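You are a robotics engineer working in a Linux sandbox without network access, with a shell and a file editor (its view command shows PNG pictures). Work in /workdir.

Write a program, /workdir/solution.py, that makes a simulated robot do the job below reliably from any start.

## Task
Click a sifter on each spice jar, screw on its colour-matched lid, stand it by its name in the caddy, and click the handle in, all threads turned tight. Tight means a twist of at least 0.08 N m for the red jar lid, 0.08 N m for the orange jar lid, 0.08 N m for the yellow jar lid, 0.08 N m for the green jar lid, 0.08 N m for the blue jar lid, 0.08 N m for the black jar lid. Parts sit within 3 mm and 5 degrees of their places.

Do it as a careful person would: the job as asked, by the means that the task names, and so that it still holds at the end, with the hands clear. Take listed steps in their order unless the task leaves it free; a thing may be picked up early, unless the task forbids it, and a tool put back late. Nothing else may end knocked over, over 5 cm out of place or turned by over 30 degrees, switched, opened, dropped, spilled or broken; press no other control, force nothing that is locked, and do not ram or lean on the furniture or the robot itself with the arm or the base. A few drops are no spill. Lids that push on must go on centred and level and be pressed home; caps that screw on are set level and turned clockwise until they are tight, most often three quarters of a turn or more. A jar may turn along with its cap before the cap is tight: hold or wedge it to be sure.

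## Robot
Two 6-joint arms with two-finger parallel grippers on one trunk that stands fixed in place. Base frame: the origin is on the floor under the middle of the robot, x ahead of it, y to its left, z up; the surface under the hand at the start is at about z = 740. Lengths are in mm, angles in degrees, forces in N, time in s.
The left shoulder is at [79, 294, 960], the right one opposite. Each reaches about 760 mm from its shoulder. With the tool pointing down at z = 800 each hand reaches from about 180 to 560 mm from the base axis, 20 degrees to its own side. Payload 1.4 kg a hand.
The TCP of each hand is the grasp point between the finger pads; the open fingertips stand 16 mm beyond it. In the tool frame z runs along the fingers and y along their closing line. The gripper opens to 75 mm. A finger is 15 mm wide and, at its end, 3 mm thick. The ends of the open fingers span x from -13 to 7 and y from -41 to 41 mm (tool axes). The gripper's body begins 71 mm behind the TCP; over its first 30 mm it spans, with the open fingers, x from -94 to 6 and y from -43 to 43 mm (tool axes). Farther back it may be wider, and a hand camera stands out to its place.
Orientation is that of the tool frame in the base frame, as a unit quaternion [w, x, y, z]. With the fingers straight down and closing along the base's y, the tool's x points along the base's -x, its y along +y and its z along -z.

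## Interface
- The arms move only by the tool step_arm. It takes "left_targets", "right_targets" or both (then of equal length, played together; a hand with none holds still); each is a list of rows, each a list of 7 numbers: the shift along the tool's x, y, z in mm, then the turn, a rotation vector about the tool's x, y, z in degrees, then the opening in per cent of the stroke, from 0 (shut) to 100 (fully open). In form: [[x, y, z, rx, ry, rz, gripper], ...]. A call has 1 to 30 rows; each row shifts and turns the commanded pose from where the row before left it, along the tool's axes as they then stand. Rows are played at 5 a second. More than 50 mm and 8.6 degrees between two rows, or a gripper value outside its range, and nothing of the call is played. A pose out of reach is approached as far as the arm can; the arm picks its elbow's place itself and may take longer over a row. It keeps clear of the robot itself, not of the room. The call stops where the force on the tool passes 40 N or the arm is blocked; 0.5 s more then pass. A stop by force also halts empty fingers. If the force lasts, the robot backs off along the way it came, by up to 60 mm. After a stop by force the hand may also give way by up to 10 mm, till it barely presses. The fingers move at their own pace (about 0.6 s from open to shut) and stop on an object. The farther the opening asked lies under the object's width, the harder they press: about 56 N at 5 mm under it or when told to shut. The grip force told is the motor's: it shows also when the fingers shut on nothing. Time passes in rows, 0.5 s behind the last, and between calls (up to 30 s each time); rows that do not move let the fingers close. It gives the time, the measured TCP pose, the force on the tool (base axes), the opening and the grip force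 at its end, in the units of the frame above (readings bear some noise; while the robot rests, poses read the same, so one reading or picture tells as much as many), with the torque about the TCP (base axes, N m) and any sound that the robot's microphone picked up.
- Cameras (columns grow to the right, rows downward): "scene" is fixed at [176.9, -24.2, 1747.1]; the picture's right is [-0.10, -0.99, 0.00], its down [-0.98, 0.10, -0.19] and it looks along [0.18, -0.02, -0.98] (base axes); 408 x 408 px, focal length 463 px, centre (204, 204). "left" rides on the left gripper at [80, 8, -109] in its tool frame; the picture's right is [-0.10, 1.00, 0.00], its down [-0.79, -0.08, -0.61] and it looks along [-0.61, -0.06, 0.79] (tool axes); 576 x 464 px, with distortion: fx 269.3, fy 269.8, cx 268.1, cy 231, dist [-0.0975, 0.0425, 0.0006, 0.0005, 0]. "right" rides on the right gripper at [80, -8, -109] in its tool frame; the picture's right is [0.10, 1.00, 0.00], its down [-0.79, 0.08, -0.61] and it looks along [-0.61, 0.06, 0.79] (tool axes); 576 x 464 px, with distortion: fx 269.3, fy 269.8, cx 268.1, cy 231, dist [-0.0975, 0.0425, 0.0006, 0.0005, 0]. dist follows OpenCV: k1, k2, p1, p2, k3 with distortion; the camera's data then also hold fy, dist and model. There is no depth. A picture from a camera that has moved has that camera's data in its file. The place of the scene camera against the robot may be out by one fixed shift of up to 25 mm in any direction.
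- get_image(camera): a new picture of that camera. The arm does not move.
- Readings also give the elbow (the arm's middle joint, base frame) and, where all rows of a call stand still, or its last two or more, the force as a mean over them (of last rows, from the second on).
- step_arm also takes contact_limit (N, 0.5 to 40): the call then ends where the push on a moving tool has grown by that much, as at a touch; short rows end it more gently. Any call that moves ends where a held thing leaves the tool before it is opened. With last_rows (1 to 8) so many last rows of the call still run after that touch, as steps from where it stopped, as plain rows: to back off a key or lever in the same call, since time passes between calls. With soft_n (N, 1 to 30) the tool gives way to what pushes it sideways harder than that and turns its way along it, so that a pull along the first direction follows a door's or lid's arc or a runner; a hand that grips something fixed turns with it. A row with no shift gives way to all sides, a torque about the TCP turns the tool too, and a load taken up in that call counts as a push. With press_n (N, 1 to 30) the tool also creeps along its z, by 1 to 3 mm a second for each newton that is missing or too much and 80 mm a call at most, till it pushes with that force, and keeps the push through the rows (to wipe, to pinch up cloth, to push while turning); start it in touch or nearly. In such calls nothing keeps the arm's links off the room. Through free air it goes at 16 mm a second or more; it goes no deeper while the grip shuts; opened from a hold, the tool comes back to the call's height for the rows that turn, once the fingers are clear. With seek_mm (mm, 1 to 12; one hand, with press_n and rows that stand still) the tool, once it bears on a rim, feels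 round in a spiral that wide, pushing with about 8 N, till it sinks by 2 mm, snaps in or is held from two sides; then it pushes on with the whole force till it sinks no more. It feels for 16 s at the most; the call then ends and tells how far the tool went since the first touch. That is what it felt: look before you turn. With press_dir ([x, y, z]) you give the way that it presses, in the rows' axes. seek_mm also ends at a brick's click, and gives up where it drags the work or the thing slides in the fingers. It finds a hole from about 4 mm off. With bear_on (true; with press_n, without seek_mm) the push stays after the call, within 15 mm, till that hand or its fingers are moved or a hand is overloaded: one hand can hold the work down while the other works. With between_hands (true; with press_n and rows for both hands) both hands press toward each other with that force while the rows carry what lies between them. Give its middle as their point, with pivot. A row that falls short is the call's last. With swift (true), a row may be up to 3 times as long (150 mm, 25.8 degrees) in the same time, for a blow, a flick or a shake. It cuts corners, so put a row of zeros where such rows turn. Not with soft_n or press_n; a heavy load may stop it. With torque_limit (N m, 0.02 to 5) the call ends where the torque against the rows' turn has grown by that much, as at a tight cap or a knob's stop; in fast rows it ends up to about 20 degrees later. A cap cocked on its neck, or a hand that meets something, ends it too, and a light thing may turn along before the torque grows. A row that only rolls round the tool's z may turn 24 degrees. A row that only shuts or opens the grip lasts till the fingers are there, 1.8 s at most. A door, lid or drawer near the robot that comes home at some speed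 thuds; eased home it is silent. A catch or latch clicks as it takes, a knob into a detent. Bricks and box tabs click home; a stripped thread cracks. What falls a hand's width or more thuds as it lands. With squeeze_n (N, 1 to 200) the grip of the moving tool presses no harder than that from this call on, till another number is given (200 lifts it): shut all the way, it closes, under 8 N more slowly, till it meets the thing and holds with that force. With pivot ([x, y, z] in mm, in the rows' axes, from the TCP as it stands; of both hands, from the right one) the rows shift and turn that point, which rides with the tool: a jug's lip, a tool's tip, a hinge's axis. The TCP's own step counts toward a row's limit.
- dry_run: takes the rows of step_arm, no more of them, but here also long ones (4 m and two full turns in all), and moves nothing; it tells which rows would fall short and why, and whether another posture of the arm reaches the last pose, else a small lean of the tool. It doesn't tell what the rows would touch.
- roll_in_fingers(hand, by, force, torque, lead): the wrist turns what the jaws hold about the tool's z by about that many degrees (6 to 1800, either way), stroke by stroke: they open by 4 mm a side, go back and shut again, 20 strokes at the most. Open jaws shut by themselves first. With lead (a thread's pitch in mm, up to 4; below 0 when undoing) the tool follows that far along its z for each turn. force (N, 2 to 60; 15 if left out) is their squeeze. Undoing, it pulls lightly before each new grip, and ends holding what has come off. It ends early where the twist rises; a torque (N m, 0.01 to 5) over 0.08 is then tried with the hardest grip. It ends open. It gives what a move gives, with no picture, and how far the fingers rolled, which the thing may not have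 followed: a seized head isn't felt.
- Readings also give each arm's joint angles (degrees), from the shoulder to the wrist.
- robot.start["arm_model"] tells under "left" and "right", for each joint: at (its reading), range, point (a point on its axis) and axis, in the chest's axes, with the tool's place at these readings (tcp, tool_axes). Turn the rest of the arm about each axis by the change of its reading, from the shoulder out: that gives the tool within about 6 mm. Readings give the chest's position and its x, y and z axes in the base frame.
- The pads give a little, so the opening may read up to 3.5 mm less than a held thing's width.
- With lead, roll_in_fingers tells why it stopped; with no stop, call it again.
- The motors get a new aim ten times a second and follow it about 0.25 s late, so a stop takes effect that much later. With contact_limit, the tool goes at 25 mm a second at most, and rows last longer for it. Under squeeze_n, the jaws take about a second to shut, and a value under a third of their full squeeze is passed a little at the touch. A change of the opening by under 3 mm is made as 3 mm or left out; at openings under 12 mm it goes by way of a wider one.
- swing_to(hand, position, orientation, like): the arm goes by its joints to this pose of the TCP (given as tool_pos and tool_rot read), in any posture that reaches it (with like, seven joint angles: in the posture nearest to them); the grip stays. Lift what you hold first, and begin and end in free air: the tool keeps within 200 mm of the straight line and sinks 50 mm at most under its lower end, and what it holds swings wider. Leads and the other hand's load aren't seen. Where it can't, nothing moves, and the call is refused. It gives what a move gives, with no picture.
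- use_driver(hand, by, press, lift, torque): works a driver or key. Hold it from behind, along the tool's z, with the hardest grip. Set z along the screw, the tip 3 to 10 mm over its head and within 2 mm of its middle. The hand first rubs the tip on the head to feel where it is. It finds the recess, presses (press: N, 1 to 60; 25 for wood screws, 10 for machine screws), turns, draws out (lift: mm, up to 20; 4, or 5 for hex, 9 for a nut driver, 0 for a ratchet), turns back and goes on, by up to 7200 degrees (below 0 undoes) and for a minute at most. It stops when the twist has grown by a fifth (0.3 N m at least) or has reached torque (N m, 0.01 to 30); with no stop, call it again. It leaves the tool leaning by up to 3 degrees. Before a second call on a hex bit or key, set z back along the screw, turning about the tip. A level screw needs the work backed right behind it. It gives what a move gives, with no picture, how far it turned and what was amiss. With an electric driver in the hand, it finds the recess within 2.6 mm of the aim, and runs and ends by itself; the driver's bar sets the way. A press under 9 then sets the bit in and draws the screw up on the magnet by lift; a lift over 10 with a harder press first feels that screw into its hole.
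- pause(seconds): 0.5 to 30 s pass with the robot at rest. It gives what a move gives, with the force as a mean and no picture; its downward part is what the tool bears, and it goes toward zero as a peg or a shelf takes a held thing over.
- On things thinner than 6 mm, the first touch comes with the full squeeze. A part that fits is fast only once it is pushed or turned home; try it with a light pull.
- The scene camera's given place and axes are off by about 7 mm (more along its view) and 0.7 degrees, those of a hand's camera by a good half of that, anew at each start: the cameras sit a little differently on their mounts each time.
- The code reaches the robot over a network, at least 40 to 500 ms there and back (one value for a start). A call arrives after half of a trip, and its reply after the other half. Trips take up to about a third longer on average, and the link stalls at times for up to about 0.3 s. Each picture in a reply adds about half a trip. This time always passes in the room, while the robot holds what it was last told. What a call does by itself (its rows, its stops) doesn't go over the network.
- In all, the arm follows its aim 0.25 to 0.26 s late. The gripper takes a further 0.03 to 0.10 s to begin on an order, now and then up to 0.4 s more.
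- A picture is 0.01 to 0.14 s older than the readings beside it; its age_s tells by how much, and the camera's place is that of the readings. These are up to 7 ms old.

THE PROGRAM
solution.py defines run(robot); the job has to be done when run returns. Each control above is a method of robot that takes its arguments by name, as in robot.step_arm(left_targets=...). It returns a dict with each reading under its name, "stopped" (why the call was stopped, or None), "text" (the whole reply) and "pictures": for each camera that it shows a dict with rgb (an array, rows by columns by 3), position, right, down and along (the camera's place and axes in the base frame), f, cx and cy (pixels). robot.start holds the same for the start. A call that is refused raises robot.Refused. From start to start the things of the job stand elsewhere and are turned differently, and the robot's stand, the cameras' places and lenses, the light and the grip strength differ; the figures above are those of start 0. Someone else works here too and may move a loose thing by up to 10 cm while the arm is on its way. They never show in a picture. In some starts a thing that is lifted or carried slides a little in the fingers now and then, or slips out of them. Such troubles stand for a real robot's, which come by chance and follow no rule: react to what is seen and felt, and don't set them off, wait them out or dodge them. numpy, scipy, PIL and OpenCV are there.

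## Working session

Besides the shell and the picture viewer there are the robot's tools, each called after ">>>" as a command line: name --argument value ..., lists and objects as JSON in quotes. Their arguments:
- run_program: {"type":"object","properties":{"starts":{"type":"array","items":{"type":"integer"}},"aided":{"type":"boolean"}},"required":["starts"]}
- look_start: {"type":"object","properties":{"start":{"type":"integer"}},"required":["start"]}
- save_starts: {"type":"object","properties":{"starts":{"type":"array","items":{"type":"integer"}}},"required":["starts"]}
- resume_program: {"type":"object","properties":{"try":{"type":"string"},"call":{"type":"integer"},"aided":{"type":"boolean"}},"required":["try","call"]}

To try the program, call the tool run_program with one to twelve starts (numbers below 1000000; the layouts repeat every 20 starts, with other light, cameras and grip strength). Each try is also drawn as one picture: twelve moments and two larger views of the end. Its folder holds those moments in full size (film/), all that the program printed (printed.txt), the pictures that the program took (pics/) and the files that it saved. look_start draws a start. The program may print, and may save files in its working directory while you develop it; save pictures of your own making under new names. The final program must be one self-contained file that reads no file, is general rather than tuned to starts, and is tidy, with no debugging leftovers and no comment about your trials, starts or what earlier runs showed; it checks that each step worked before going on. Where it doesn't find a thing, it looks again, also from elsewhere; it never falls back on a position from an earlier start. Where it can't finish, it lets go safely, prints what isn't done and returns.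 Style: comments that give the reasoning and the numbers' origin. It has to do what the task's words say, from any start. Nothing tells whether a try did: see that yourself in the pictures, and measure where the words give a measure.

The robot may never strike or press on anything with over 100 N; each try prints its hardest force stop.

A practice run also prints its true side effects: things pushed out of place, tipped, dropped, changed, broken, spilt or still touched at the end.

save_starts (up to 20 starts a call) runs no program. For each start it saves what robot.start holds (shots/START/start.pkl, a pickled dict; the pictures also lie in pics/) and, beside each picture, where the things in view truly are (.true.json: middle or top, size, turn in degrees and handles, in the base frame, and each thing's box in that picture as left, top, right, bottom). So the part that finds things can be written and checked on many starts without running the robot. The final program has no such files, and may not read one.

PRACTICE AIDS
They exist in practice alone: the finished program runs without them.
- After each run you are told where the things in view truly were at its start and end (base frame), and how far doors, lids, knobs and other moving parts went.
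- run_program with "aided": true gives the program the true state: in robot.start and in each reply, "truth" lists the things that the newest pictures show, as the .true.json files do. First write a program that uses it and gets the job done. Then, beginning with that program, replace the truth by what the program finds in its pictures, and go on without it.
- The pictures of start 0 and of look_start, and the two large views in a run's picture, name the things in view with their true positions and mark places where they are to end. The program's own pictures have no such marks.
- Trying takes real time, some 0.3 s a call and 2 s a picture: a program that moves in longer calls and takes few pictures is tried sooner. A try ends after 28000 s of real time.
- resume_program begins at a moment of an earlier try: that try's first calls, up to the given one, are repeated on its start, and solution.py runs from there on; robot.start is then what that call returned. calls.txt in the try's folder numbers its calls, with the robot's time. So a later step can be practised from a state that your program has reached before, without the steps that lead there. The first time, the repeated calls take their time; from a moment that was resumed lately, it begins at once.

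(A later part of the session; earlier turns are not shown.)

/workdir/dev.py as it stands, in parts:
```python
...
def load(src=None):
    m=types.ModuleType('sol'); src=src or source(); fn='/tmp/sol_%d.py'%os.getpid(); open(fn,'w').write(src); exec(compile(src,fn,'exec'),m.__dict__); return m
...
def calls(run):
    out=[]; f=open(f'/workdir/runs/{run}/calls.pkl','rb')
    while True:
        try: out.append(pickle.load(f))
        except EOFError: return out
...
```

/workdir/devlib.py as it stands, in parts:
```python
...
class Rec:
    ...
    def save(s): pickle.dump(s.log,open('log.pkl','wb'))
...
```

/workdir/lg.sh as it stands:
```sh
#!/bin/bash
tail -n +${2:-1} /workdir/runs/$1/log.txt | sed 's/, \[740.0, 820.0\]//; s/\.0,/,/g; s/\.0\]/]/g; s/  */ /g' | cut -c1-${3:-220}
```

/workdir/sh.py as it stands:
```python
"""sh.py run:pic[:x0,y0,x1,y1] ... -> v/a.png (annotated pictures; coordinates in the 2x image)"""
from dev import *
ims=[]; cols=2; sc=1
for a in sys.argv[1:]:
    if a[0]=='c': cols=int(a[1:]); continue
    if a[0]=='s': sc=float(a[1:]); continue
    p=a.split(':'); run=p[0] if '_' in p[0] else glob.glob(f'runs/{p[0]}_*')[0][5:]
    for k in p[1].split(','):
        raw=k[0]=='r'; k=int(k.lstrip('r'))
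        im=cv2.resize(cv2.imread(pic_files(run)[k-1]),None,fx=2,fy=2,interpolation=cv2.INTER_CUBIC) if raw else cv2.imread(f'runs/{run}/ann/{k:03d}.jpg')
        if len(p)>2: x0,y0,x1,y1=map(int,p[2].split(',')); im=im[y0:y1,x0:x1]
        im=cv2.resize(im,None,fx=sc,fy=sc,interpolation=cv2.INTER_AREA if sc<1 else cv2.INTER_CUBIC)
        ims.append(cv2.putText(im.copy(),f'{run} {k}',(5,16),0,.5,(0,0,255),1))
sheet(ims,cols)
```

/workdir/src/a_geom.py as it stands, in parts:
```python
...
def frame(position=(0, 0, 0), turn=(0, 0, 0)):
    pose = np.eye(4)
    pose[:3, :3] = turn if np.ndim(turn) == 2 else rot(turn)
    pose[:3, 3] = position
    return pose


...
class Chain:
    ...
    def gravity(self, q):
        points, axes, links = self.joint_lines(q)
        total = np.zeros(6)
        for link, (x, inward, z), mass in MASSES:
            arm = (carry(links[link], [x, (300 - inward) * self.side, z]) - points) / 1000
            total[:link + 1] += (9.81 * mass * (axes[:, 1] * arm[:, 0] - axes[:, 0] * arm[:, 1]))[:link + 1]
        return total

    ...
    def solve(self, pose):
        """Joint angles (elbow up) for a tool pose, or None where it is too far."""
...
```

View /workdir/v/a.png

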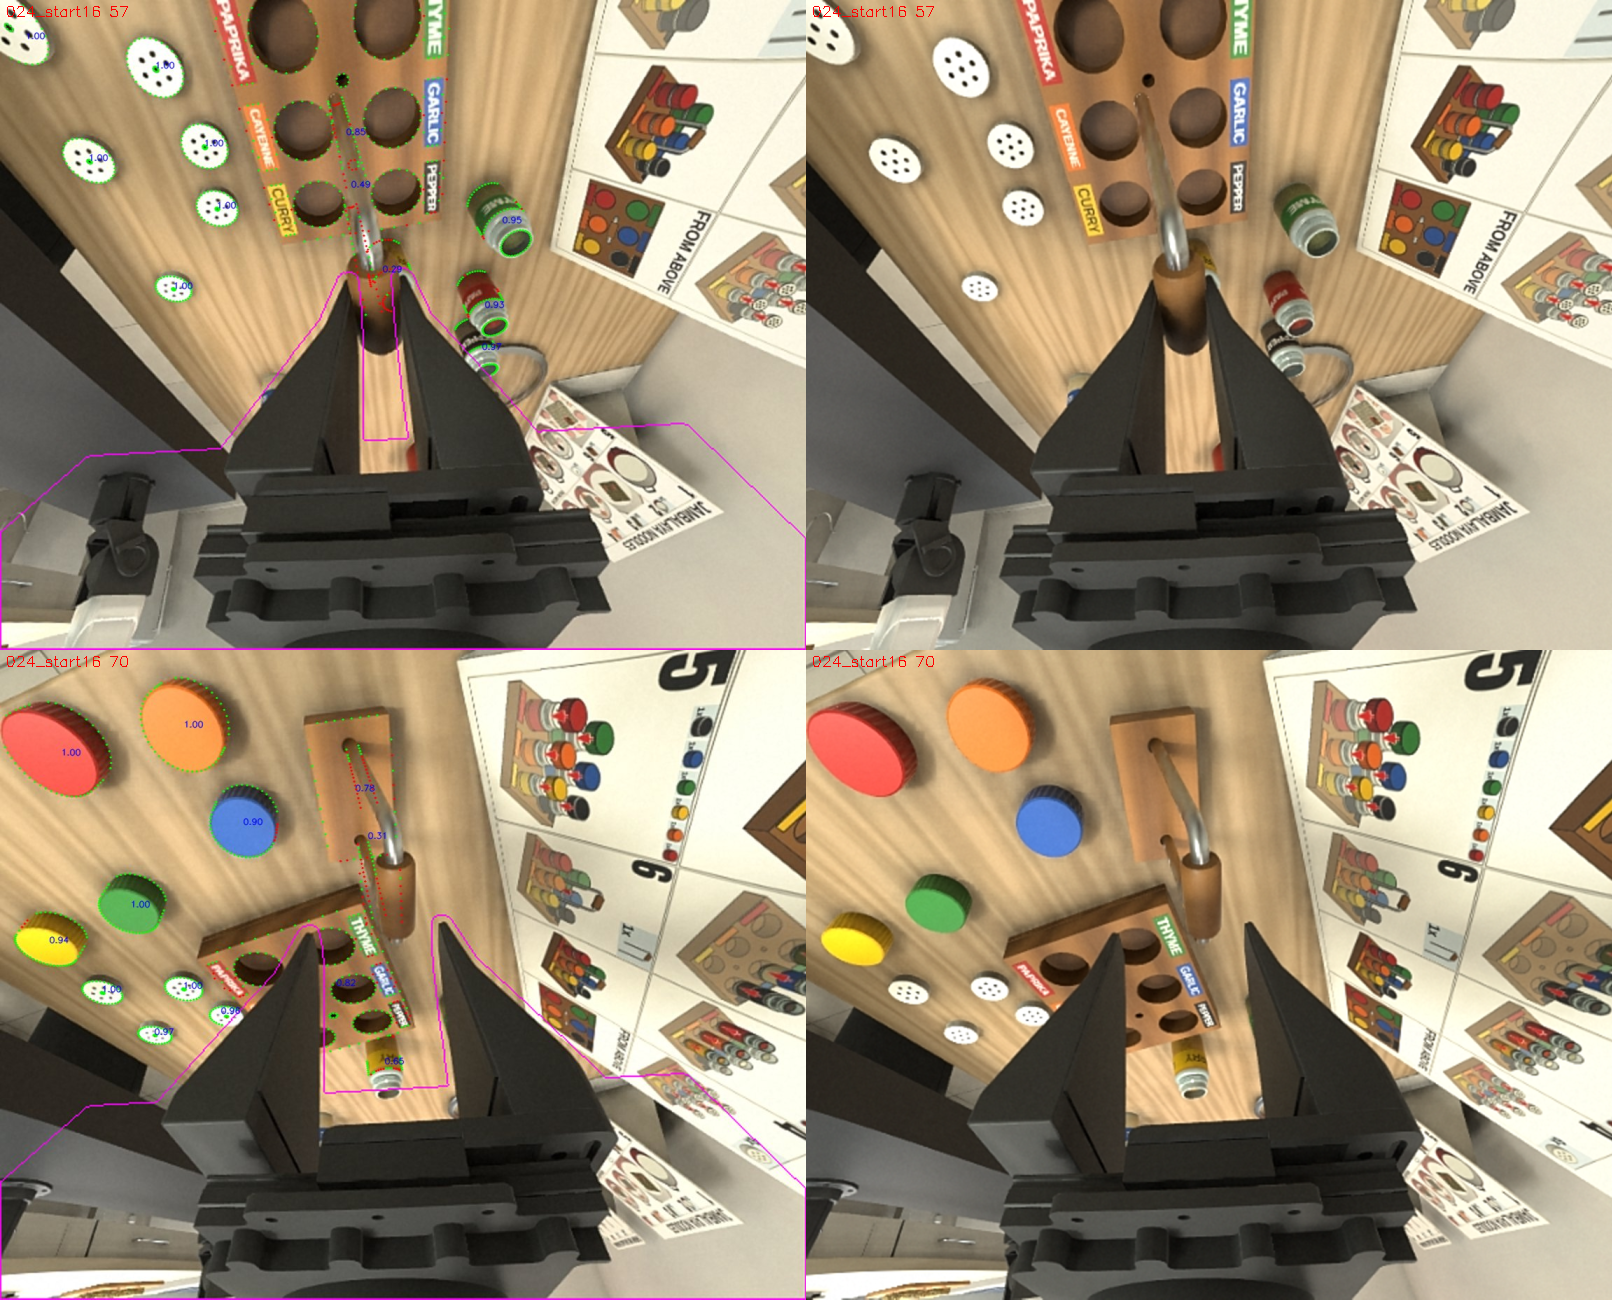

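```bash
cd /workdir && cat rv.py dev.py ed.py; cat src/b_belief.py | sed -n 1,125p
```

```text
"""replay a run with its own source; returns the job and all surveys"""
from dev import *
import trial, copy
def replay(run,mode=None,src=None,stop=10**9,log=os.devnull,on=None):
    S=trial.build(src or open(f'/workdir/runs/{run}/src.py').read()); R=Replay(run,stop); out=[]
    trial.instrument(S,R,open(log,'w'),pics=False,snap=False)
    st=S.Room.study
    def study(s,sv):
        r=st(s,sv); out.append((sv,{t:t.pose() for t in s.known}))
        if on: on(S,s,sv,R)
        return r
    S.Room.study=study; j=S.Job(R)
    try: (mode or (lambda j:j.work()))(j)
    except End: pass
    return S,j,out
def handle_mode(j):
    S=sys.modules['sol']; j.get_bearings(); t=j.caddy.pose()@S.frame(S.UP*S.HANDLE_FLOOR)
    o=[(mm,a,g,tt) for a in j.arms for mm,g,tt in j.handle_grasps(a,t)]
    try: j.fit_handle(*max(o,key=lambda o:o[0])[1:])
    except Exception: pass
def state_at(run,n,mode=None):
    S,j,out=replay(run,mode,stop=n+1)
    for o in [j,*j.arms]: o.robot=None
    os.makedirs(f'/workdir/runs/{run}/state',exist_ok=True); pickle.dump(j,open(f'/workdir/runs/{run}/state/{n}.pkl','wb'))
"""development helpers: build, record, replay, draw"""
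import glob, pickle, json, os, sys, time, types
import numpy as np, cv2
np.set_printoptions(precision=2,suppress=True,linewidth=200)
def source(): return ''.join(open(f).read() for f in sorted(glob.glob('/workdir/src/*.py')))
def load(src=None):
    m=types.ModuleType('sol'); src=src or source(); fn='/tmp/sol_%d.py'%os.getpid(); open(fn,'w').write(src); exec(compile(src,fn,'exec'),m.__dict__); return m
def strip(r):
    r=dict(r); r['pictures']={c:{k:v for k,v in p.items() if k!='rgb'} for c,p in r.get('pictures',{}).items()}; return r
class Recorder:
    def __init__(s,robot):
        s._r=robot; s.Refused=robot.Refused; s.start=robot.start; s.n=0; s.k=0; s.pics=0; s.pre=None; s.clock=0; s.f=open('calls.pkl','wb'); pickle.dump(('start',{},strip(robot.start)),s.f); s.truth=robot.start.get('truth')
    def __getattr__(s,name):
        def call(**kw):
            s.n+=1; s.pics+=name=='get_image'
            try: r=getattr(s._r,name)(**kw)
            except s.Refused as e:
                pickle.dump((name,kw,{'refused':str(e)}),s.f); s.f.flush(); raise
            pickle.dump((name,kw,strip(r)),s.f); s.f.flush(); s.truth=r.get('truth') or s.truth; s.clock=r.get('clock',s.clock); return r
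        return call
def calls(run):
    out=[]; f=open(f'/workdir/runs/{run}/calls.pkl','rb')
    while True:
        try: out.append(pickle.load(f))
        except EOFError: return out
def pic_files(run):
    fs=sorted(glob.glob(f'/workdir/runs/{run}/pics/*.png'),key=lambda f:int(os.path.basename(f).split('_')[0])); return [f for f in fs if not os.path.basename(f).startswith('000_')]
def with_rgb(run,k,r):
    r=dict(r); r['pictures']={c:dict(p,rgb=cv2.imread(f'/workdir/runs/{run}/pics/000_{c}.png' if k<0 else pic_files(run)[k])[:,:,::-1].copy()) for c,p in r['pictures'].items()}; return r
class End(BaseException): pass
class Replay:
    class Refused(Exception): pass
    def __init__(s,run,stop=10**9):
        s.run=run; s.c=calls(run); s.n=0; s.stop=stop; s.kk=-1; s.k=0; s.pre=None; s.clock=0; s.start=with_rgb(run,-1,s.c[0][2]); s.truth=s.start.get('truth')
    def __getattr__(s,name):
        def call(**kw):
            s.n+=1
            if s.n>=min(len(s.c),s.stop) or s.c[s.n][0]!=name: raise End(s.n)
            r=s.c[s.n][2]
            if 'refused' in r: raise s.Refused(r['refused'])
            s.truth=r.get('truth') or s.truth
            s.kk+=name=='get_image'; s.pics=s.kk+1; s.clock=r.get('clock',s.clock)
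            return with_rgb(s.run,s.kk,r)
        return call
def draw(S,survey,k=2):
    v=survey.view; im=v.rgb[:,:,::-1].copy(); cs,_=cv2.findContours(v.hidden,cv2.RETR_LIST,cv2.CHAIN_APPROX_SIMPLE); cv2.drawContours(im,cs,-1,(255,0,255),1)
    im=cv2.resize(im,None,fx=k,fy=k,interpolation=cv2.INTER_CUBIC)
    for t in [S.Trace(v,th,survey.things) for th in survey.things if th.rough is not None]:
        if len(t)<12: continue
        o,ok=t.edges(v,2); px=v.project(t.points())
        for p,g in zip(px,ok&(abs(o)<.9)): cv2.circle(im,tuple(int(x) for x in ((p+.5)*k-.5)*16),int(8*k),(0,255,0) if g else (0,0,255),-1,cv2.LINE_AA,4)
        cv2.putText(im,'%.2f'%survey.support.get(t.thing,0),tuple(int(x) for x in px.mean(0)*k),0,.2*k,(255,0,0),1,cv2.LINE_AA)
    return im
def sheet(ims,cols,path='/workdir/v/a.png'):
    h=max(i.shape[0] for i in ims); w=max(i.shape[1] for i in ims)
    ims=[np.pad(i,((0,h-i.shape[0]),(0,w-i.shape[1]),(0,0))) for i in ims]
    while len(ims)%cols: ims.append(np.zeros_like(ims[0]))
    cv2.imwrite(path,np.vstack([np.hstack(ims[i:i+cols]) for i in range(0,len(ims),cols)]))
def sub(f,a,b,n=1):
    f='/workdir/src/'+[x for x in __import__('os').listdir('/workdir/src') if x.startswith(f)][0]
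    s=open(f).read(); assert a in s,(f,a); assert n!=1 or s.count(a)==1,(f,a,'not unique'); open(f,'w').write(s.replace(a,b))
def between(f,a,b,new):
    """replace from the start of a up to (not including) b; b=None: to the end"""
    f='/workdir/src/'+[x for x in __import__('os').listdir('/workdir/src') if x.startswith(f)][0]
    s=open(f).read(); assert s.count(a)==1,(f,a); i=s.index(a); j=len(s) if b is None else s.index(b,i+1); open(f,'w').write(s[:i]+new+s[j:])


# --------------------------------------------------------------------------
# Belief: one Kalman filter over the arms' errors, the cameras' and all places
# --------------------------------------------------------------------------

class Belief:
    def __init__(self):
        self.mean = np.zeros(0)
        self.cov = np.zeros((0, 0))

    def add(self, spread, mean=0.0):
        spread = np.asarray(spread, float)
        index = np.arange(len(self.mean), len(self.mean) + len(spread))
        self.mean = np.r_[self.mean, np.zeros(len(spread))]
        self.cov = np.pad(self.cov, (0, len(spread)))
        self.reset(index, spread, mean)
        return index

    def reset(self, index, spread, mean=0.0):
        self.mean[index] = mean
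        self.cov[index] = 0
        self.cov[:, index] = 0
        self.cov[index, index] = np.square(spread)

    def tie(self, index, slopes):
        """Let freshly reset values also share the errors of those that they were derived from."""
        shared = slopes @ self.cov
        self.cov[index] += shared
        self.cov[:, index] += shared.T
        self.cov[np.ix_(index, index)] += shared @ slopes.T

    def loosen(self, index, spread):
        """spread: a deviation for each value, or rows of changes that they may make together."""
        ways = np.diag(spread) if np.ndim(spread) == 1 else spread
        self.cov[np.ix_(index, index)] += ways.T @ ways

    def fade(self, index, keep, spread):
        """Let values that wander about zero lose all but the share keep of what was known."""
        self.mean[index] *= keep
        self.cov[index] *= keep[:, None]
        self.cov[:, index] *= keep
        self.loosen(index, np.sqrt(1 - keep ** 2) * spread)

    def slopes(self, pose_of, index):
        """How a pose (a function of the values) shifts and turns with each value."""
        pose, result = pose_of(self.mean), np.zeros((6, len(self.mean)))
        for i in index:
            values = self.mean.copy()
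            values[i] += 1e-3
            result[:, i] = twist(pose, pose_of(values)) / 1e-3
        return result


class Thing:
    """A rigid thing: a rough pose, in the base frame or in its holder's, and a correction to it.
    Its origin is the middle of its underside."""

    ON_TABLE = np.array([1, 1, 0.01, 0.01, 0.01, 1])

    def __init__(self, belief, kind, colour=None):
        self.belief, self.kind, self.colour = belief, kind, colour
        self.index = belief.add(np.zeros(6))
        self.rough = None       # None while its place is unknown
        self.holder = None      # an arm, or the thing that it sits in
        self.fallen = False     # a jar that lies on its side
        self.top = None         # of a jar: None, "sifter" or "lid"
        self.turned = 0.0       # of a jar: how many degrees its lid has been turned
        self.fast = False       # a jar's lid is tight, the handle has clicked in
        self.votes = collections.Counter()      # the colours that close pictures have shown it to have

    def __str__(self):
        return " ".join(filter(None, (self.colour, self.kind)))

    def stand(self, x, y, yaw=0.0, spread=2.0):
        self.put(frame([x, y, TABLE], [0, 0, yaw]), self.ON_TABLE * spread)

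    def put(self, pose, spread, holder=None, fallen=False):
        self.rough, self.holder, self.fallen = pose, holder, fallen
        self.belief.reset(self.index, spread)

    def local(self, values=None):
        values = self.belief.mean if values is None else values
        return nudged(self.rough, values[self.index])

    def pose(self, values=None):
        local = self.local(values)
        return local if self.holder is None else self.holder.pose(values) @ local

    def may_turn(self, axis, pivot, degrees):
        """Allow for a turn about an axis through pivot, both in the holder's frame."""
        turn = degrees * np.asarray(axis)
        self.belief.loosen(self.index, np.r_[np.cross(np.radians(turn), self.local()[:3, 3] - pivot), turn][None])

    @property
    def at(self):
        return self.pose()[:3, 3]

    @property
    def depends_on(self):
        return self.index if self.holder is None else np.r_[self.index, self.holder.index]


# --------------------------------------------------------------------------
# Cameras
# --------------------------------------------------------------------------

def given_pose(picture):
    u, _, v = np.linalg.svd(np.array([picture["right"], picture["down"], picture["along"]], float).T)
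    return frame(picture["position"], u @ v)


def behind_plate(eye, points):
    """Which points the plate hides from a camera over it; the robot may stand 10 mm further out."""
    ahead = PLATE_EDGE + 10 - eye[0]
    share = ahead / np.maximum(points[..., 0] - eye[0], 1e-6)
    return (ahead > 0) & (eye[2] + share * (points[..., 2] - eye[2]) < PLATE_TOP)


class View:
    """A picture with its lens and the best known pose of its camera."""

    def __init__(self, picture, pose):
        self.rgb = np.ascontiguousarray(picture["rgb"])
        self.smooth = cv2.GaussianBlur(self.rgb.astype(np.float32), (0, 0), 0.6)
```

```bash
cd /workdir && grep -n "fit_handle\|PRINT" runs/024_start5/log.txt | cut -c1-160; l=$(grep -n fit_handle runs/024_start5/log.txt | head -1 | cut -d: -f1); ./lg.sh 024_start5 $l 150 | head -70
```

```text
87:[132|266] PRINT Setback: the left arm stopped in row 8 (left hand): the held thing left the tool
166:[253|530] fit_handle R
172:[265|562] PRINT Setback: the handle doesn't lie in the fingers as it should
211:[352|710] PRINT Setback: the handle keeps landing on the rim of the stand
243:[419|821] PRINT Setback: the right arm stopped in row 4 (right hand): the arm was blocked
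284:[509|964] PRINT Setback: the handle keeps landing on the rim of the stand
288:[513|974] fit_handle R [ -5.7   3.7 139.7] [0. 0. 7.]
290:[515|976] PRINT Setback: the handle isn't to be seen in its place
294:[519|988] PRINT The handle can't be found.
295:[519|988] fit_handle R [ -6.9   1.5 139.5] [0. 0. 7.]
297:[521|992] PRINT Setback: the handle isn't to be seen in its place
300:[523|999] PRINT handle False
[253|530] fit_handle R
[257|546] pic 59 right n=5 sup=1.00 dhand [ 0.3 -0.5 -0.4] cpu 0.0
[260|553] settled [ 5. 0.8 11.3] rot [ 0.5 -0.5 -0.4]
[262|555] clasped w=16.8 local [ 38.4 110.9 76.3]
[263|557] insert R caddy 30 9
[265|562] pic 60 right n=11 sup=1.00 dhand [ 0. 0.6 -0.4] held 0.35 d[-0.5 1.4 -1.8 -0.9 -0.3 0.5] cpu 0.0
[265|562] PRINT Setback: the handle doesn't lie in the fingers as it should
[265|562] put_back R
[265|562] insert R stand 22.0 4.0
[267|566] pic 61 right n=7 sup=0.94 dhand [0.1 0.1 0.7] held 0.71 d[ -0.9 12.6 -16.6 -8.9 1.1 5. ] cpu 0.0
[269|570] pic 62 right n=3 sup=0.82 dhand [0.2 0. 1.8] held 0.63 d[-0. -0.2 -0.3 -0. 0. 0.2] cpu 0.1
[271|573] pic 63 right n=3 sup=0.85 dhand [ 0.1 -0.3 -0. ] held 0.63 d[ 0. -0.2 -0.1 0. 0. 0. ] cpu 0.0
[275|581] settled [3.2 3.9 7.5] rot [1.4 0.3 0.2]
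[277|582] pic 64 right n=3 sup=0.83 dhand [ 0.1 -0.2 -0.4] held 0.62 d[-0. -0.2 0. 0.1 0. -0. ] cpu 0.0
[281|590] settled [4.6 3.5 8.6] rot [ 1.2 -0.1 -0.1]
[283|591] pic 65 right n=3 sup=0.89 dhand [0. 0.2 0.4] held 0.68 d[ 0.2 -0.1 -0.1 0.1 0. 0. ] cpu 0.0
[287|598] settled [1.8 1.4 5.2] rot [ 0.7 0.6 -0.3]
[288|602] sank [ 5. 4.7 11. ] z=23.9
[290|603] pic 66 right n=3 sup=0.84 dhand [ 0.2 -0.2 0.1] held 0.84 d[-3.6 -0.8 5.1 0.5 -1.4 -0. ] cpu 0.0
[294|611] settled [3.3 1.1 6.1] rot [ 0.8 -0.3 -0.6]
[296|614] pic 67 right n=8 sup=1.00 dhand [ 0.1 0.3 -0.3] held 0.81 d[ 0. 0.1 -0.1 -0.1 -0. 0.1] cpu 0.0
[298|619] pic 68 right n=3 sup=0.92 dhand [0.1 0.1 0.8] held 0.76 d[-0.3 -0.2 0.6 0.2 -0.1 0. ] cpu 0.0
[300|622] pic 69 right n=3 sup=0.87 dhand [-0.1 0.3 0.2] held 0.82 d[-0.1 -0. 0.2 0. 0. -0. ] cpu 0.0
[304|629] settled [1.9 2.2 5.2] rot [ 0.9 0.6 -0.7]
[306|630] pic 70 right n=4 sup=0.93 dhand [ 0.1 0. -0.3] held 0.82 d[-0.1 0. 0.1 0. -0. 0. ] cpu 0.0
[310|637] settled [ 0.8 -0.9 2.4] rot [-0.2 -0.2 -0.1]
[311|640] sank [5.1 1.7 9.5] z=22.5
[313|641] pic 71 right n=4 sup=0.90 dhand [ 0. 0. -0.3] held 0.84 d[-0.3 -0.1 0.6 0.1 -0.2 0. ] cpu 0.0
[317|649] settled [0.7 0.8 2.9] rot [ 0.9 1.2 -0.1]
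[318|652] sank [6.7 2.2 9.2] z=22.2
[320|654] pic 72 right n=4 sup=0.93 dhand [ 0.1 0.1 -0.1] held 0.85 d[-0.1 -0. 0.1 0. -0. -0. ] cpu 0.0
[324|660] settled [4.6 2.3 7. ] rot [ 0.4 -0.2 -0.6]
[326|664] pic 73 right n=7 sup=1.00 dhand [-0.1 0.1 -0.5] held 0.80 d[ 0.2 0.1 -0.3 -0.1 0.1 -0. ] cpu 0.0
[328|669] pic 74 right n=3 sup=0.93 dhand [ 0.2 -0. 0.5] held 0.75 d[ 0. -0. 0.1 0. 0. -0. ] cpu 0.0
[330|672] pic 75 right n=3 sup=0.87 dhand [0.1 0. 0.2] held 0.84 d[-0.3 -0.1 0.4 0.1 -0.1 -0. ] cpu 0.0
[334|678] settled [1.7 1.7 4.8] rot [ 1.1 0.4 -0.2]
[335|682] sank [ 4.7 3.2 11.1] z=24.2
[337|683] pic 76 right n=4 sup=0.94 dhand [-0.1 0.3 -0.5] held 0.82 d[-0. -0. 0.1 0. -0. -0. ] cpu 0.0
[341|691] settled [1. 2.9 4.2] rot [0.6 1.3 0.2]
[343|692] pic 77 right n=4 sup=0.94 dhand [ 0. -0.2 -0.1] held 0.81 d[-0. -0. 0.1 0. -0. -0. ] cpu 0.1
[344|694] settled [-0.3 -0.1 -0.8] rot [-0.8 0.7 0.2]
[345|697] sank [4.3 2.2 8.8] z=21.8
[347|698] pic 78 right n=4 sup=0.91 dhand [ 0.1 -0.3 -0.1] held 0.82 d[ 0. 0.1 0. -0. 0. 0. ] cpu 0.0
[351|707] settled [1.2 2.1 3.1] rot [0.6 0.3 0.3]
[352|710] sank [ 6.5 2.8 10. ] z=23.0
[352|710] PRINT Setback: the handle keeps landing on the rim of the stand
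[352|710] put_back R
[352|710] insert R stand 22.0 4.0
[354|714] pic 79 right n=7 sup=1.00 dhand [ 0. 0.3 -0.3] held 0.75 d[ 0. -0.1 0.1 0.1 0. -0.1] cpu 0.0
[356|719] pic 80 right n=3 sup=0.81 dhand [ 0.1 -0.1 0.8] held 0.75 d[-0. 0.1 -0.1 -0.1 0. 0.1] cpu 0.0
[358|721] pic 81 right n=4 sup=0.93 dhand [ 0.1 -0.1 0.3] held 0.83 d[-0. -0. 0.1 0. -0. -0. ] cpu 0.0
[362|728] settled [-0.5 1.4 2.1] rot [0.9 1. 0. ]
[363|731] sank [ 7. 2.5 10.3] z=23.3
[365|732] pic 82 right n=3 sup=0.90 dhand [ 0. -0.2 -0.2] held 0.80 d[-0.1 0. 0.1 0. -0. 0. ] cpu 0.0
[369|739] settled [0.9 0.4 2.2] rot [ 0.2 0.1 -0.2]
[370|742] sank [4.5 2.6 9. ] z=22.0
[372|744] pic 83 right n=4 sup=0.89 dhand [-0. 0.3 -0.3] held 0.83 d[ 0. -0. -0. 0. 0. -0.] cpu 0.0
[376|750] settled [ 1.9 0.6 -2.2] rot [-0.2 -0. -0.1]
[377|752] sank [5.4 1.5 8.7] z=21.7
[379|754] pic 84 right n=4 sup=0.92 dhand [-0. -0.3 -0.5] held 0.87 d[ 0.1 -0. -0. -0. 0. -0. ] cpu 0.0
[383|760] settled [-0.4 -0.2 2.3] rot [ 0.7 0.9 -0.4]
[384|764] sank [5.5 1.4 9.4] z=22.4
[386|767] pic 85 right n=8 sup=1.00 dhand [ 0.1 0.1 -0.4] held 0.80 d[-0.1 -0. 0.2 0. -0. -0. ] cpu 0.0
[388|772] pic 86 right n=3 sup=0.89 dhand [0.1 0.2 0.7] held 0.83 d[-0. -0. 0.1 0. -0. 0. ] cpu 0.0
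[390|775] pic 87 right n=4 sup=0.92 dhand [0. 0.3 0.4] held 0.86 d[ 0. -0. -0.1 0. -0. 0. ] cpu 0.0
[394|781] settled [ 1.1 -0.6 0.8] rot [ 0.7 0.5 -0.4]
[395|784] sank [ 2.7 -0.2 7.1] z=20.0
[397|785] pic 88 right n=4 sup=0.92 dhand [ 0.2 -0.2 0.4] held 0.85 d[ 0.1 -0. 0. 0. 0. -0. ] cpu 0.0
[401|791] settled [1.9 0.1 2.9] rot [ 0.2 -0.7 -0.1]
[402|794] sank [4.2 2.8 9.3] z=22.3
```

```bash
cd /workdir && cat > t28.py <<'E'
from dev import *
S=load()
c=calls(sys.argv[1])
for n in range(int(sys.argv[2]),int(sys.argv[3])):
    name,kw,r=c[n]
    if name=='get_image': print(n,name); continue
    h='left' if 'left_targets' in kw or kw.get('hand')=='left' else 'right'
    print(n,name,len(kw.get(h+'_targets',[])),r.get(h+'_tool_pos'),r.get(h+'_ft_force'),r.get(h+'_joint angles'),r.get('text','').split('\n')[0][:110])
E
python t28.py 024_start5 254 276; python sh.py c3 s0.5 024_start5:59,60,61,62,66,71
```

```text
254 step_arm 30 [208.2, 490.1, 997.6] [1.9, 1.6, 1.7] [-51.2, 0.8, 0.0, 99.4, 77.6, 90.4, -3.1] clock: 539.0
255 step_arm 2 [199.0, 491.3, 1001.3] [1.8, 2.0, 1.2] [-52.8, -1.0, 0.0, 100.3, 77.5, 90.5, -4.4] clock: 539.9
256 step_arm 28 [673.4, -65.8, 914.5] [2.0, 1.2, 0.3] [29.8, 54.9, 0.0, 65.2, 0.0, 113.8, -57.7] clock: 546.2
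257 get_image
258 step_arm 8 [711.7, -67.8, 892.9] [-5.0, -2.9, -0.6] [27.8, 66.8, 0.0, 47.4, 5.4, 112.6, -58.8] clock: 548.7
259 step_arm 7 [711.0, -64.1, 894.8] [0.2, 0.0, 0.7] [28.1, 67.1, 0.0, 46.2, 6.6, 112.6, -58.5] clock: 550.7
260 step_arm 7 [711.8, -62.0, 897.6] [0.6, 0.1, 0.6] [28.2, 67.3, 0.0, 45.3, 7.0, 112.6, -58.1] clock: 552.7
261 step_arm 1 [710.2, -62.7, 892.6] [0.7, 0.3, 1.3] [28.2, 67.4, 0.0, 45.8, 7.0, 112.6, -58.0] clock: 553.8
262 step_arm 2 [710.2, -62.7, 892.5] [1.4, -0.7, 0.5] [28.2, 67.4, 0.0, 45.8, 7.0, 112.6, -58.0] clock: 554.8
263 step_arm 10 [713.4, -63.7, 927.5] [-2.8, -1.3, -1.8] [28.0, 67.2, 0.0, 38.3, 14.9, 112.5, -58.1] clock: 557.4
264 step_arm 21 [401.5, -81.2, 994.5] [1.4, 0.9, -1.6] [53.1, 12.1, 0.0, 107.2, 25.1, 142.2, -22.0] clock: 562.2
265 get_image
266 step_arm 10 [588.5, -73.6, 1001.0] [0.7, 0.3, -0.2] [34.2, 31.7, 0.0, 84.3, 6.1, 117.9, -54.0] clock: 566.0
267 get_image
268 step_arm 12 [712.8, -59.9, 933.2] [-4.0, -1.7, 0.4] [29.4, 63.8, 0.0, 51.5, -3.6, 117.0, -65.8] clock: 570.0
269 get_image
270 step_arm 8 [710.7, -54.4, 915.8] [-1.0, -0.7, -0.3] [29.9, 65.5, 0.0, 52.0, -5.5, 117.4, -65.5] clock: 573.1
271 get_image
272 step_arm 7 [711.9, -53.6, 914.6] [-0.7, 0.8, 0.0] [29.8, 65.5, 0.0, 51.9, -5.0, 116.3, -65.6] clock: 575.9
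273 step_arm 5 [712.4, -54.7, 916.1] [0.0, 0.6, -0.3] [29.7, 65.6, 0.0, 51.1, -3.8, 116.4, -65.4] clock: 577.5
274 step_arm 6 [713.3, -54.4, 918.1] [-1.8, -0.8, 0.0] [29.6, 65.6, 0.0, 50.7, -3.8, 116.3, -64.4] clock: 579.2
275 step_arm 7 [713.0, -54.5, 917.4] [1.1, 0.6, 0.1] [29.6, 65.6, 0.0, 50.9, -4.1, 116.4, -64.4] clock: 581.2
```

View /workdir/v/a.png

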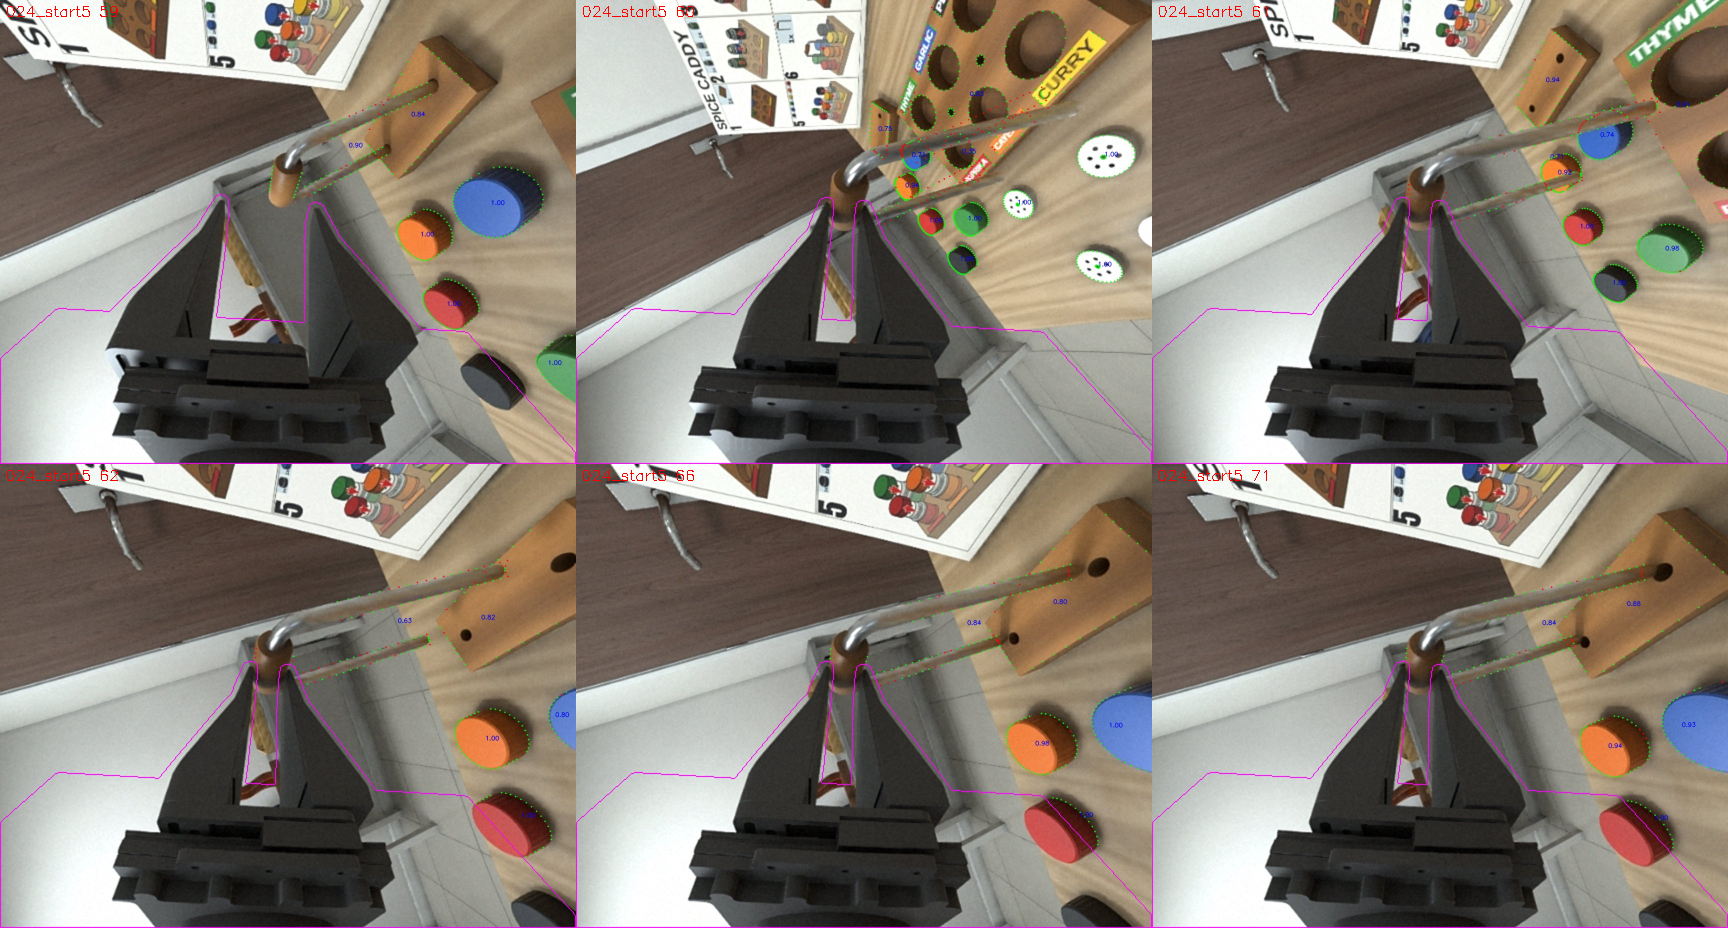

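```bash
cd /workdir && sed -n 95,208p src/a_geom.py; cat > t29.py <<'E'
from dev import *
S=load(); out=[]
for run in sorted(os.listdir('runs')):
    if run[:3] not in ('021','024'): continue
    c=calls(run); st=c[0][2]
    def rp(r,h):
        w,x,y,z=r[h+'_tool_rot']; s=np.linalg.norm([x,y,z]); return S.frame(np.array(r[h+'_tool_pos']),np.degrees(2*np.arctan2(s,w))*np.array([x,y,z])/max(s,1e-9))
    ch={h:S.Chain(h) for h in ('left','right')}; aim={h:rp(st,h) for h in ch}; q={h:ch[h].solve(aim[h]) for h in ch}; ok={h:True for h in ch}
    for n,(name,kw,r) in enumerate(c[1:],1):
        if 'refused' in r or name=='get_image': continue
        if name=='swing_to':
            h=kw['hand']; aim[h]=rp({h+'_tool_pos':kw['position'],h+'_tool_rot':kw['orientation']},h); ok[h]=True; q[h]=ch[h].solve(rp(r,h)); continue
        h='left' if 'left_targets' in kw else 'right'; rows=kw[h+'_targets']; path=[ch[h].solve(aim[h])]
        for row in rows: aim[h]=aim[h]@S.frame(np.array(row[:3]),np.array(row[3:6])); path.append(ch[h].solve(aim[h]))
        qn=ch[h].solve(rp(r,h))
        if r['stopped'] or 'out of reach' in r['text']: ok[h]=False
        if ok[h] and qn is not None and q[h] is not None and all(p is not None for p in path) and len(rows)<30:
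            path=np.array(path); last=path[-1]-path[max(-4,-len(path))]
            out.append(np.r_[int(run.split('start')[1]),h=='left',n,path[-1]-qn,qn-q[h],last,ch[h].gravity(qn),r[h+'_ft_force'][2],r[h+'_grip_force']])
        q[h]=qn
np.save('v/fr.npy',np.array(out)); print(len(out))
E
OMP_NUM_THREADS=1 python t29.py
```

```text
    return (angle + period / 2) % period - period / 2


def lean_of(pose):
    return np.degrees(np.arccos(np.clip(pose[2, 2], -1, 1)))


def apart(a, b):
    """Distance in the table's plane between two poses or points."""
    a, b = (np.asarray(v)[:2, 3] if np.ndim(v) == 2 else np.asarray(v)[:2] for v in (a, b))
    return float(np.linalg.norm(a - b))


def distances(places, point):
    return np.linalg.norm(places[..., :2] - point[:2], axis=-1)


# --------------------------------------------------------------------------
# The arm's nominal geometry: robot.start["arm_model"] turned to zero angles
# --------------------------------------------------------------------------

JOINT_RANGE = np.array([[-148, 173], [-88, 118], [2, 175], [-88, 88], [2, 178], [-118, 118]], float)
UPPER_ARM, FOREARM, WRIST = 264.0, np.hypot(60, 245), 74.0
ELBOW_BEND = np.arctan2(60, 245)            # the forearm is cranked by 60 mm
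TCP_FROM_WRIST = np.array([44.0, 0.0, 166.3])
# Link, centre of mass (x, inward, z at zero angles) and kg: rough figures, which only
# shape how the sag varies with posture; its size is estimated from the pictures.
MASSES = ((1, (80, 0, 1092), 1.47), (2, (40, 0, 1370), 0.98), (3, (20, 0, 1520), 0.47),
          (4, (20, 0, 1543), 0.4), (5, (20, 70, 1543), 0.7))


class Chain:
    def __init__(self, hand):
        side = self.side = SIDE[hand]
        self.foot = np.array([60.0, 300.0 * side, 960.0])
        self.points = np.array([[x, 300 * side, z] for x, z in (
            (60, 919), (80, 960), (80, 1224), (20, 1469), (20, 1543), (20, 1543))], float)
        self.axes = np.array([[0, 0, -side], [0, 1, 0], [0, 1, 0], [0, 1, 0],
                              [-side, 0, 0], [0, 1, 0]], float)
        self.home = frame([64, 133.7 * side, 1543],
                          np.array([[1, 0, 0], [0, 0, -side], [0, side, 0]], float))

    def links(self, q):
        pose, poses = np.eye(4), []
        for point, axis, angle in zip(self.points, self.axes, q):
            turn = rot(axis * angle)
            pose = pose @ frame(point - turn @ point, turn)
            poses.append(pose)
        return poses

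    def tool(self, q):
        return self.links(q)[-1] @ self.home

    def joint_lines(self, q):
        """A point on each joint's axis and its direction, and the links' poses."""
        links = self.links(q)
        points = np.array([carry(pose, p) for pose, p in zip(links, self.points)])
        axes = np.array([pose[:3, :3] @ a for pose, a in zip(links, self.axes)])
        return points, axes, links

    def torques(self, q, force, point):
        """Joint torques (N m) that a force at a point gives."""
        points, axes, _ = self.joint_lines(q)
        return (axes * np.cross((point - points) / 1000, force)).sum(1)

    def gravity(self, q):
        points, axes, links = self.joint_lines(q)
        total = np.zeros(6)
        for link, (x, inward, z), mass in MASSES:
            arm = (carry(links[link], [x, (300 - inward) * self.side, z]) - points) / 1000
            total[:link + 1] += (9.81 * mass * (axes[:, 1] * arm[:, 0] - axes[:, 0] * arm[:, 1]))[:link + 1]
        return total

    def polar(self, pose):
        """Distance and bearing from the arm's foot, height, heading against that bearing, pitch
        and lean. Blending these moves the hand as the arm likes it and keeps a load upright."""
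        swing = bearing(pose[:3, 3] - self.foot)
        heading, pitch, lean = attitude(pose)
        return np.array([apart(pose, self.foot), swing, pose[2, 3], wrapped(heading - swing), pitch, lean])

    def unpolar(self, values):
        out, swing, height, heading, pitch, lean = values
        return pointing([*(self.foot + level(swing, out))[:2], height], swing + heading, pitch, lean)

    def solve(self, pose):
        """Joint angles (elbow up) for a tool pose, or None where it is too far."""
        turn = pose[:3, :3]
        wrist = pose[:3, 3] - turn @ TCP_FROM_WRIST - self.foot
        swing = np.arctan2(wrist[1], wrist[0])
        ahead = np.array([np.cos(swing), np.sin(swing), 0])
        aside = np.array([-ahead[1], ahead[0], 0])
        fingers = turn[:, 2]
        pitch = np.arctan2(fingers @ ahead, fingers[2]) % (2 * np.pi)
        out = wrist @ ahead - 20 - WRIST * np.sin(pitch)
        high = wrist[2] - WRIST * np.cos(pitch)
        cosine = (out ** 2 + high ** 2 - UPPER_ARM ** 2 - FOREARM ** 2) / (2 * UPPER_ARM * FOREARM)
        if abs(cosine) > 1:
            return None
        bend = np.arccos(cosine)
        shoulder = np.arctan2(out, high) - np.arctan2(FOREARM * np.sin(bend), UPPER_ARM + FOREARM * cosine)
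        elbow = bend + ELBOW_BEND
        pitch_axis = np.cos(pitch) * ahead - np.sin(pitch) * UP
        roll = np.arctan2(pitch_axis @ turn[:, 1], pitch_axis @ turn[:, 0])
        return np.degrees([-self.side * swing, shoulder, elbow, pitch - shoulder - elbow,
                           np.pi / 2 + self.side * np.arcsin(np.clip(fingers @ aside, -1, 1)),
                           self.side * roll])


def slack(q, limits):
    """Degrees to the nearest joint limit. An elbow 13 degrees from straight counts as one, at half
    weight: straighter, it gains under 4 mm of reach, and the controller's force reckoning runs wild."""
    if q is None:
        return -90.0
    return min((q - limits[:, 0]).min(), (limits[:, 1] - q).min(), (q[2] - np.degrees(ELBOW_BEND) - 13) / 2)
9487
```

```bash
cd /workdir && cat > t30.py <<'E'
import numpy as np
np.set_printoptions(precision=2,suppress=True,linewidth=200)
d=np.load('v/fr.npy'); e,mv,last,g=d[:,3:9],d[:,9:15],d[:,15:21],d[:,21:27]; fz=d[:,27]; grip=d[:,28]
free=(np.abs(e).max(1)<4)&(grip<5)
for j in (0,1,2,3):
    print('joint',j+1)
    gs=np.percentile(g[free,j],[0,10,30,50,70,90,97,100]) if j else [-1,1]
    for a,b in zip(gs,gs[1:]):
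        s='  g %.1f..%.1f'%(a,b)
        for sg in (1,-1):
            m=free&(g[:,j]>=a)&(g[:,j]<=b)&(mv[:,j]*sg>1)&(last[:,j]*sg>0.02)
            s+='   dir%+d n=%d med %.2f iqr %.2f'%(sg,m.sum(),np.median(e[m,j]),np.subtract(*np.percentile(e[m,j],[75,25]))) if m.sum()>3 else '   -'
        print(s)
# per start J2
print('per start J2 half-width vs g')
for s in np.unique(d[:,0]):
  row=[]
  for h in (0,1):
    m=free&(d[:,0]==s)&(d[:,1]==h)&(np.abs(mv[:,1])>1)&(last[:,1]*mv[:,1]>0)
    sg=np.sign(mv[m,1]); A=np.c_[sg,sg*(g[m,1]-8),np.ones(m.sum()),g[m,1]-8]
    if m.sum()>15: x=np.linalg.lstsq(A,e[m,1],rcond=None)[0]; row.append(str(x)+' sd %.2f'%np.std(e[m,1]-A@x))
  print(int(s),*row)
E
python t30.py
```

```text
joint 1
  g -1.0..1.0   dir+1 n=625 med 0.31 iqr 0.14   dir-1 n=684 med -0.27 iqr 0.19
joint 2
  g 2.6..5.3   dir+1 n=39 med 0.45 iqr 0.39   dir-1 n=208 med -0.58 iqr 0.31
  g 5.3..7.9   dir+1 n=191 med 0.56 iqr 0.31   dir-1 n=315 med -0.67 iqr 0.29
  g 7.9..9.8   dir+1 n=286 med 0.66 iqr 0.24   dir-1 n=152 med -0.83 iqr 0.24
  g 9.8..11.2   dir+1 n=279 med 0.72 iqr 0.33   dir-1 n=176 med -0.97 iqr 0.25
  g 11.2..12.6   dir+1 n=292 med 0.73 iqr 0.42   dir-1 n=117 med -1.06 iqr 0.23
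  g 12.6..13.1   dir+1 n=116 med 0.87 iqr 0.42   dir-1 n=36 med -1.26 iqr 0.36
  g 13.1..14.8   dir+1 n=52 med 0.94 iqr 0.40   dir-1 n=11 med -1.27 iqr 0.53
joint 3
  g 1.6..4.1   dir+1 n=157 med 0.34 iqr 0.37   dir-1 n=19 med -0.51 iqr 0.39
  g 4.1..4.7   dir+1 n=292 med 0.37 iqr 0.38   dir-1 n=58 med -0.59 iqr 0.38
  g 4.7..5.1   dir+1 n=262 med 0.38 iqr 0.40   dir-1 n=155 med -0.60 iqr 0.37
  g 5.1..5.4   dir+1 n=338 med 0.39 iqr 0.35   dir-1 n=239 med -0.57 iqr 0.45
  g 5.4..5.8   dir+1 n=148 med 0.43 iqr 0.36   dir-1 n=329 med -0.46 iqr 0.60
  g 5.8..6.1   dir+1 n=45 med 0.33 iqr 0.60   dir-1 n=102 med -0.35 iqr 0.68
  g 6.1..6.6   dir+1 n=22 med 0.15 iqr 0.34   dir-1 n=28 med -0.55 iqr 0.81
joint 4
  g -1.1..-0.1   dir+1 n=105 med 0.40 iqr 0.35   dir-1 n=119 med -0.38 iqr 0.48
  g -0.1..-0.0   dir+1 n=165 med 0.47 iqr 0.35   dir-1 n=257 med -0.31 iqr 0.36
  g -0.0..0.1   dir+1 n=225 med 0.39 iqr 0.34   dir-1 n=225 med -0.33 iqr 0.38
  g 0.1..0.3   dir+1 n=301 med 0.26 iqr 0.36   dir-1 n=168 med -0.33 iqr 0.33
  g 0.3..0.8   dir+1 n=140 med 0.47 iqr 0.47   dir-1 n=353 med -0.39 iqr 0.43
  g 0.8..1.1   dir+1 n=46 med 0.67 iqr 0.48   dir-1 n=101 med -0.35 iqr 0.53
  g 1.1..1.4   dir+1 n=12 med 0.44 iqr 0.36   dir-1 n=55 med -0.47 iqr 0.61
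per start J2 half-width vs g
0 [ 0.71  0.07 -0.08 -0.01] sd 0.15
1 [ 0.68  0.07 -0.   -0.02] sd 0.20 [ 0.69  0.08 -0.08 -0.02] sd 0.16
2 [ 0.73  0.04 -0.09 -0.03] sd 0.19
3 [ 0.74  0.05 -0.09 -0.  ] sd 0.26
4 [ 0.75  0.04 -0.09 -0.03] sd 0.16
5 [ 0.7   0.06 -0.31 -0.05] sd 0.37 [ 0.8   0.05 -0.08 -0.03] sd 0.15
16 [ 0.77  0.04 -0.08 -0.02] sd 0.14
17 [ 0.65  0.06  0.02 -0.03] sd 0.38
72 [ 0.7   0.06 -0.05 -0.05] sd 0.29 [ 0.63  0.09 -0.22  0.01] sd 0.15
73 [ 0.68  0.09 -0.08 -0.01] sd 0.18 [ 0.7   0.05 -0.45 -0.03] sd 0.24
74 [ 0.71  0.06 -0.12  0.  ] sd 0.29 [ 0.62  0.07 -0.24 -0.  ] sd 0.17
75 [ 0.69  0.08 -0.18 -0.02] sd 0.23 [ 0.72  0.08 -0.22 -0.1 ] sd 0.34
76 [ 0.71  0.07 -0.01  0.01] sd 0.20 [ 0.75  0.03 -0.15 -0.05] sd 0.25
77 [ 0.66  0.06 -0.09 -0.02] sd 0.19 [ 0.75  0.07 -0.14 -0.02] sd 0.14
78 [ 0.73  0.05 -0.06 -0.01] sd 0.22 [ 0.68  0.04 -0.16 -0.01] sd 0.21
79 [ 0.68  0.07 -0.11  0.01] sd 0.27 [ 0.73  0.05 -0.05 -0.04] sd 0.19
80 [ 0.67  0.08 -0.08 -0.01] sd 0.22 [ 0.75  0.05 -0.06 -0.02] sd 0.25
81 [ 0.69  0.08 -0.12  0.03] sd 0.29 [ 0.62  0.12 -0.16 -0.02] sd 0.17
82 [ 0.75  0.05 -0.01  0.  ] sd 0.13 [ 0.69  0.06 -0.07  0.  ] sd 0.18
83 [ 0.71  0.05 -0.04 -0.02] sd 0.23 [ 0.68  0.08 -0.06 -0.02] sd 0.22
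```

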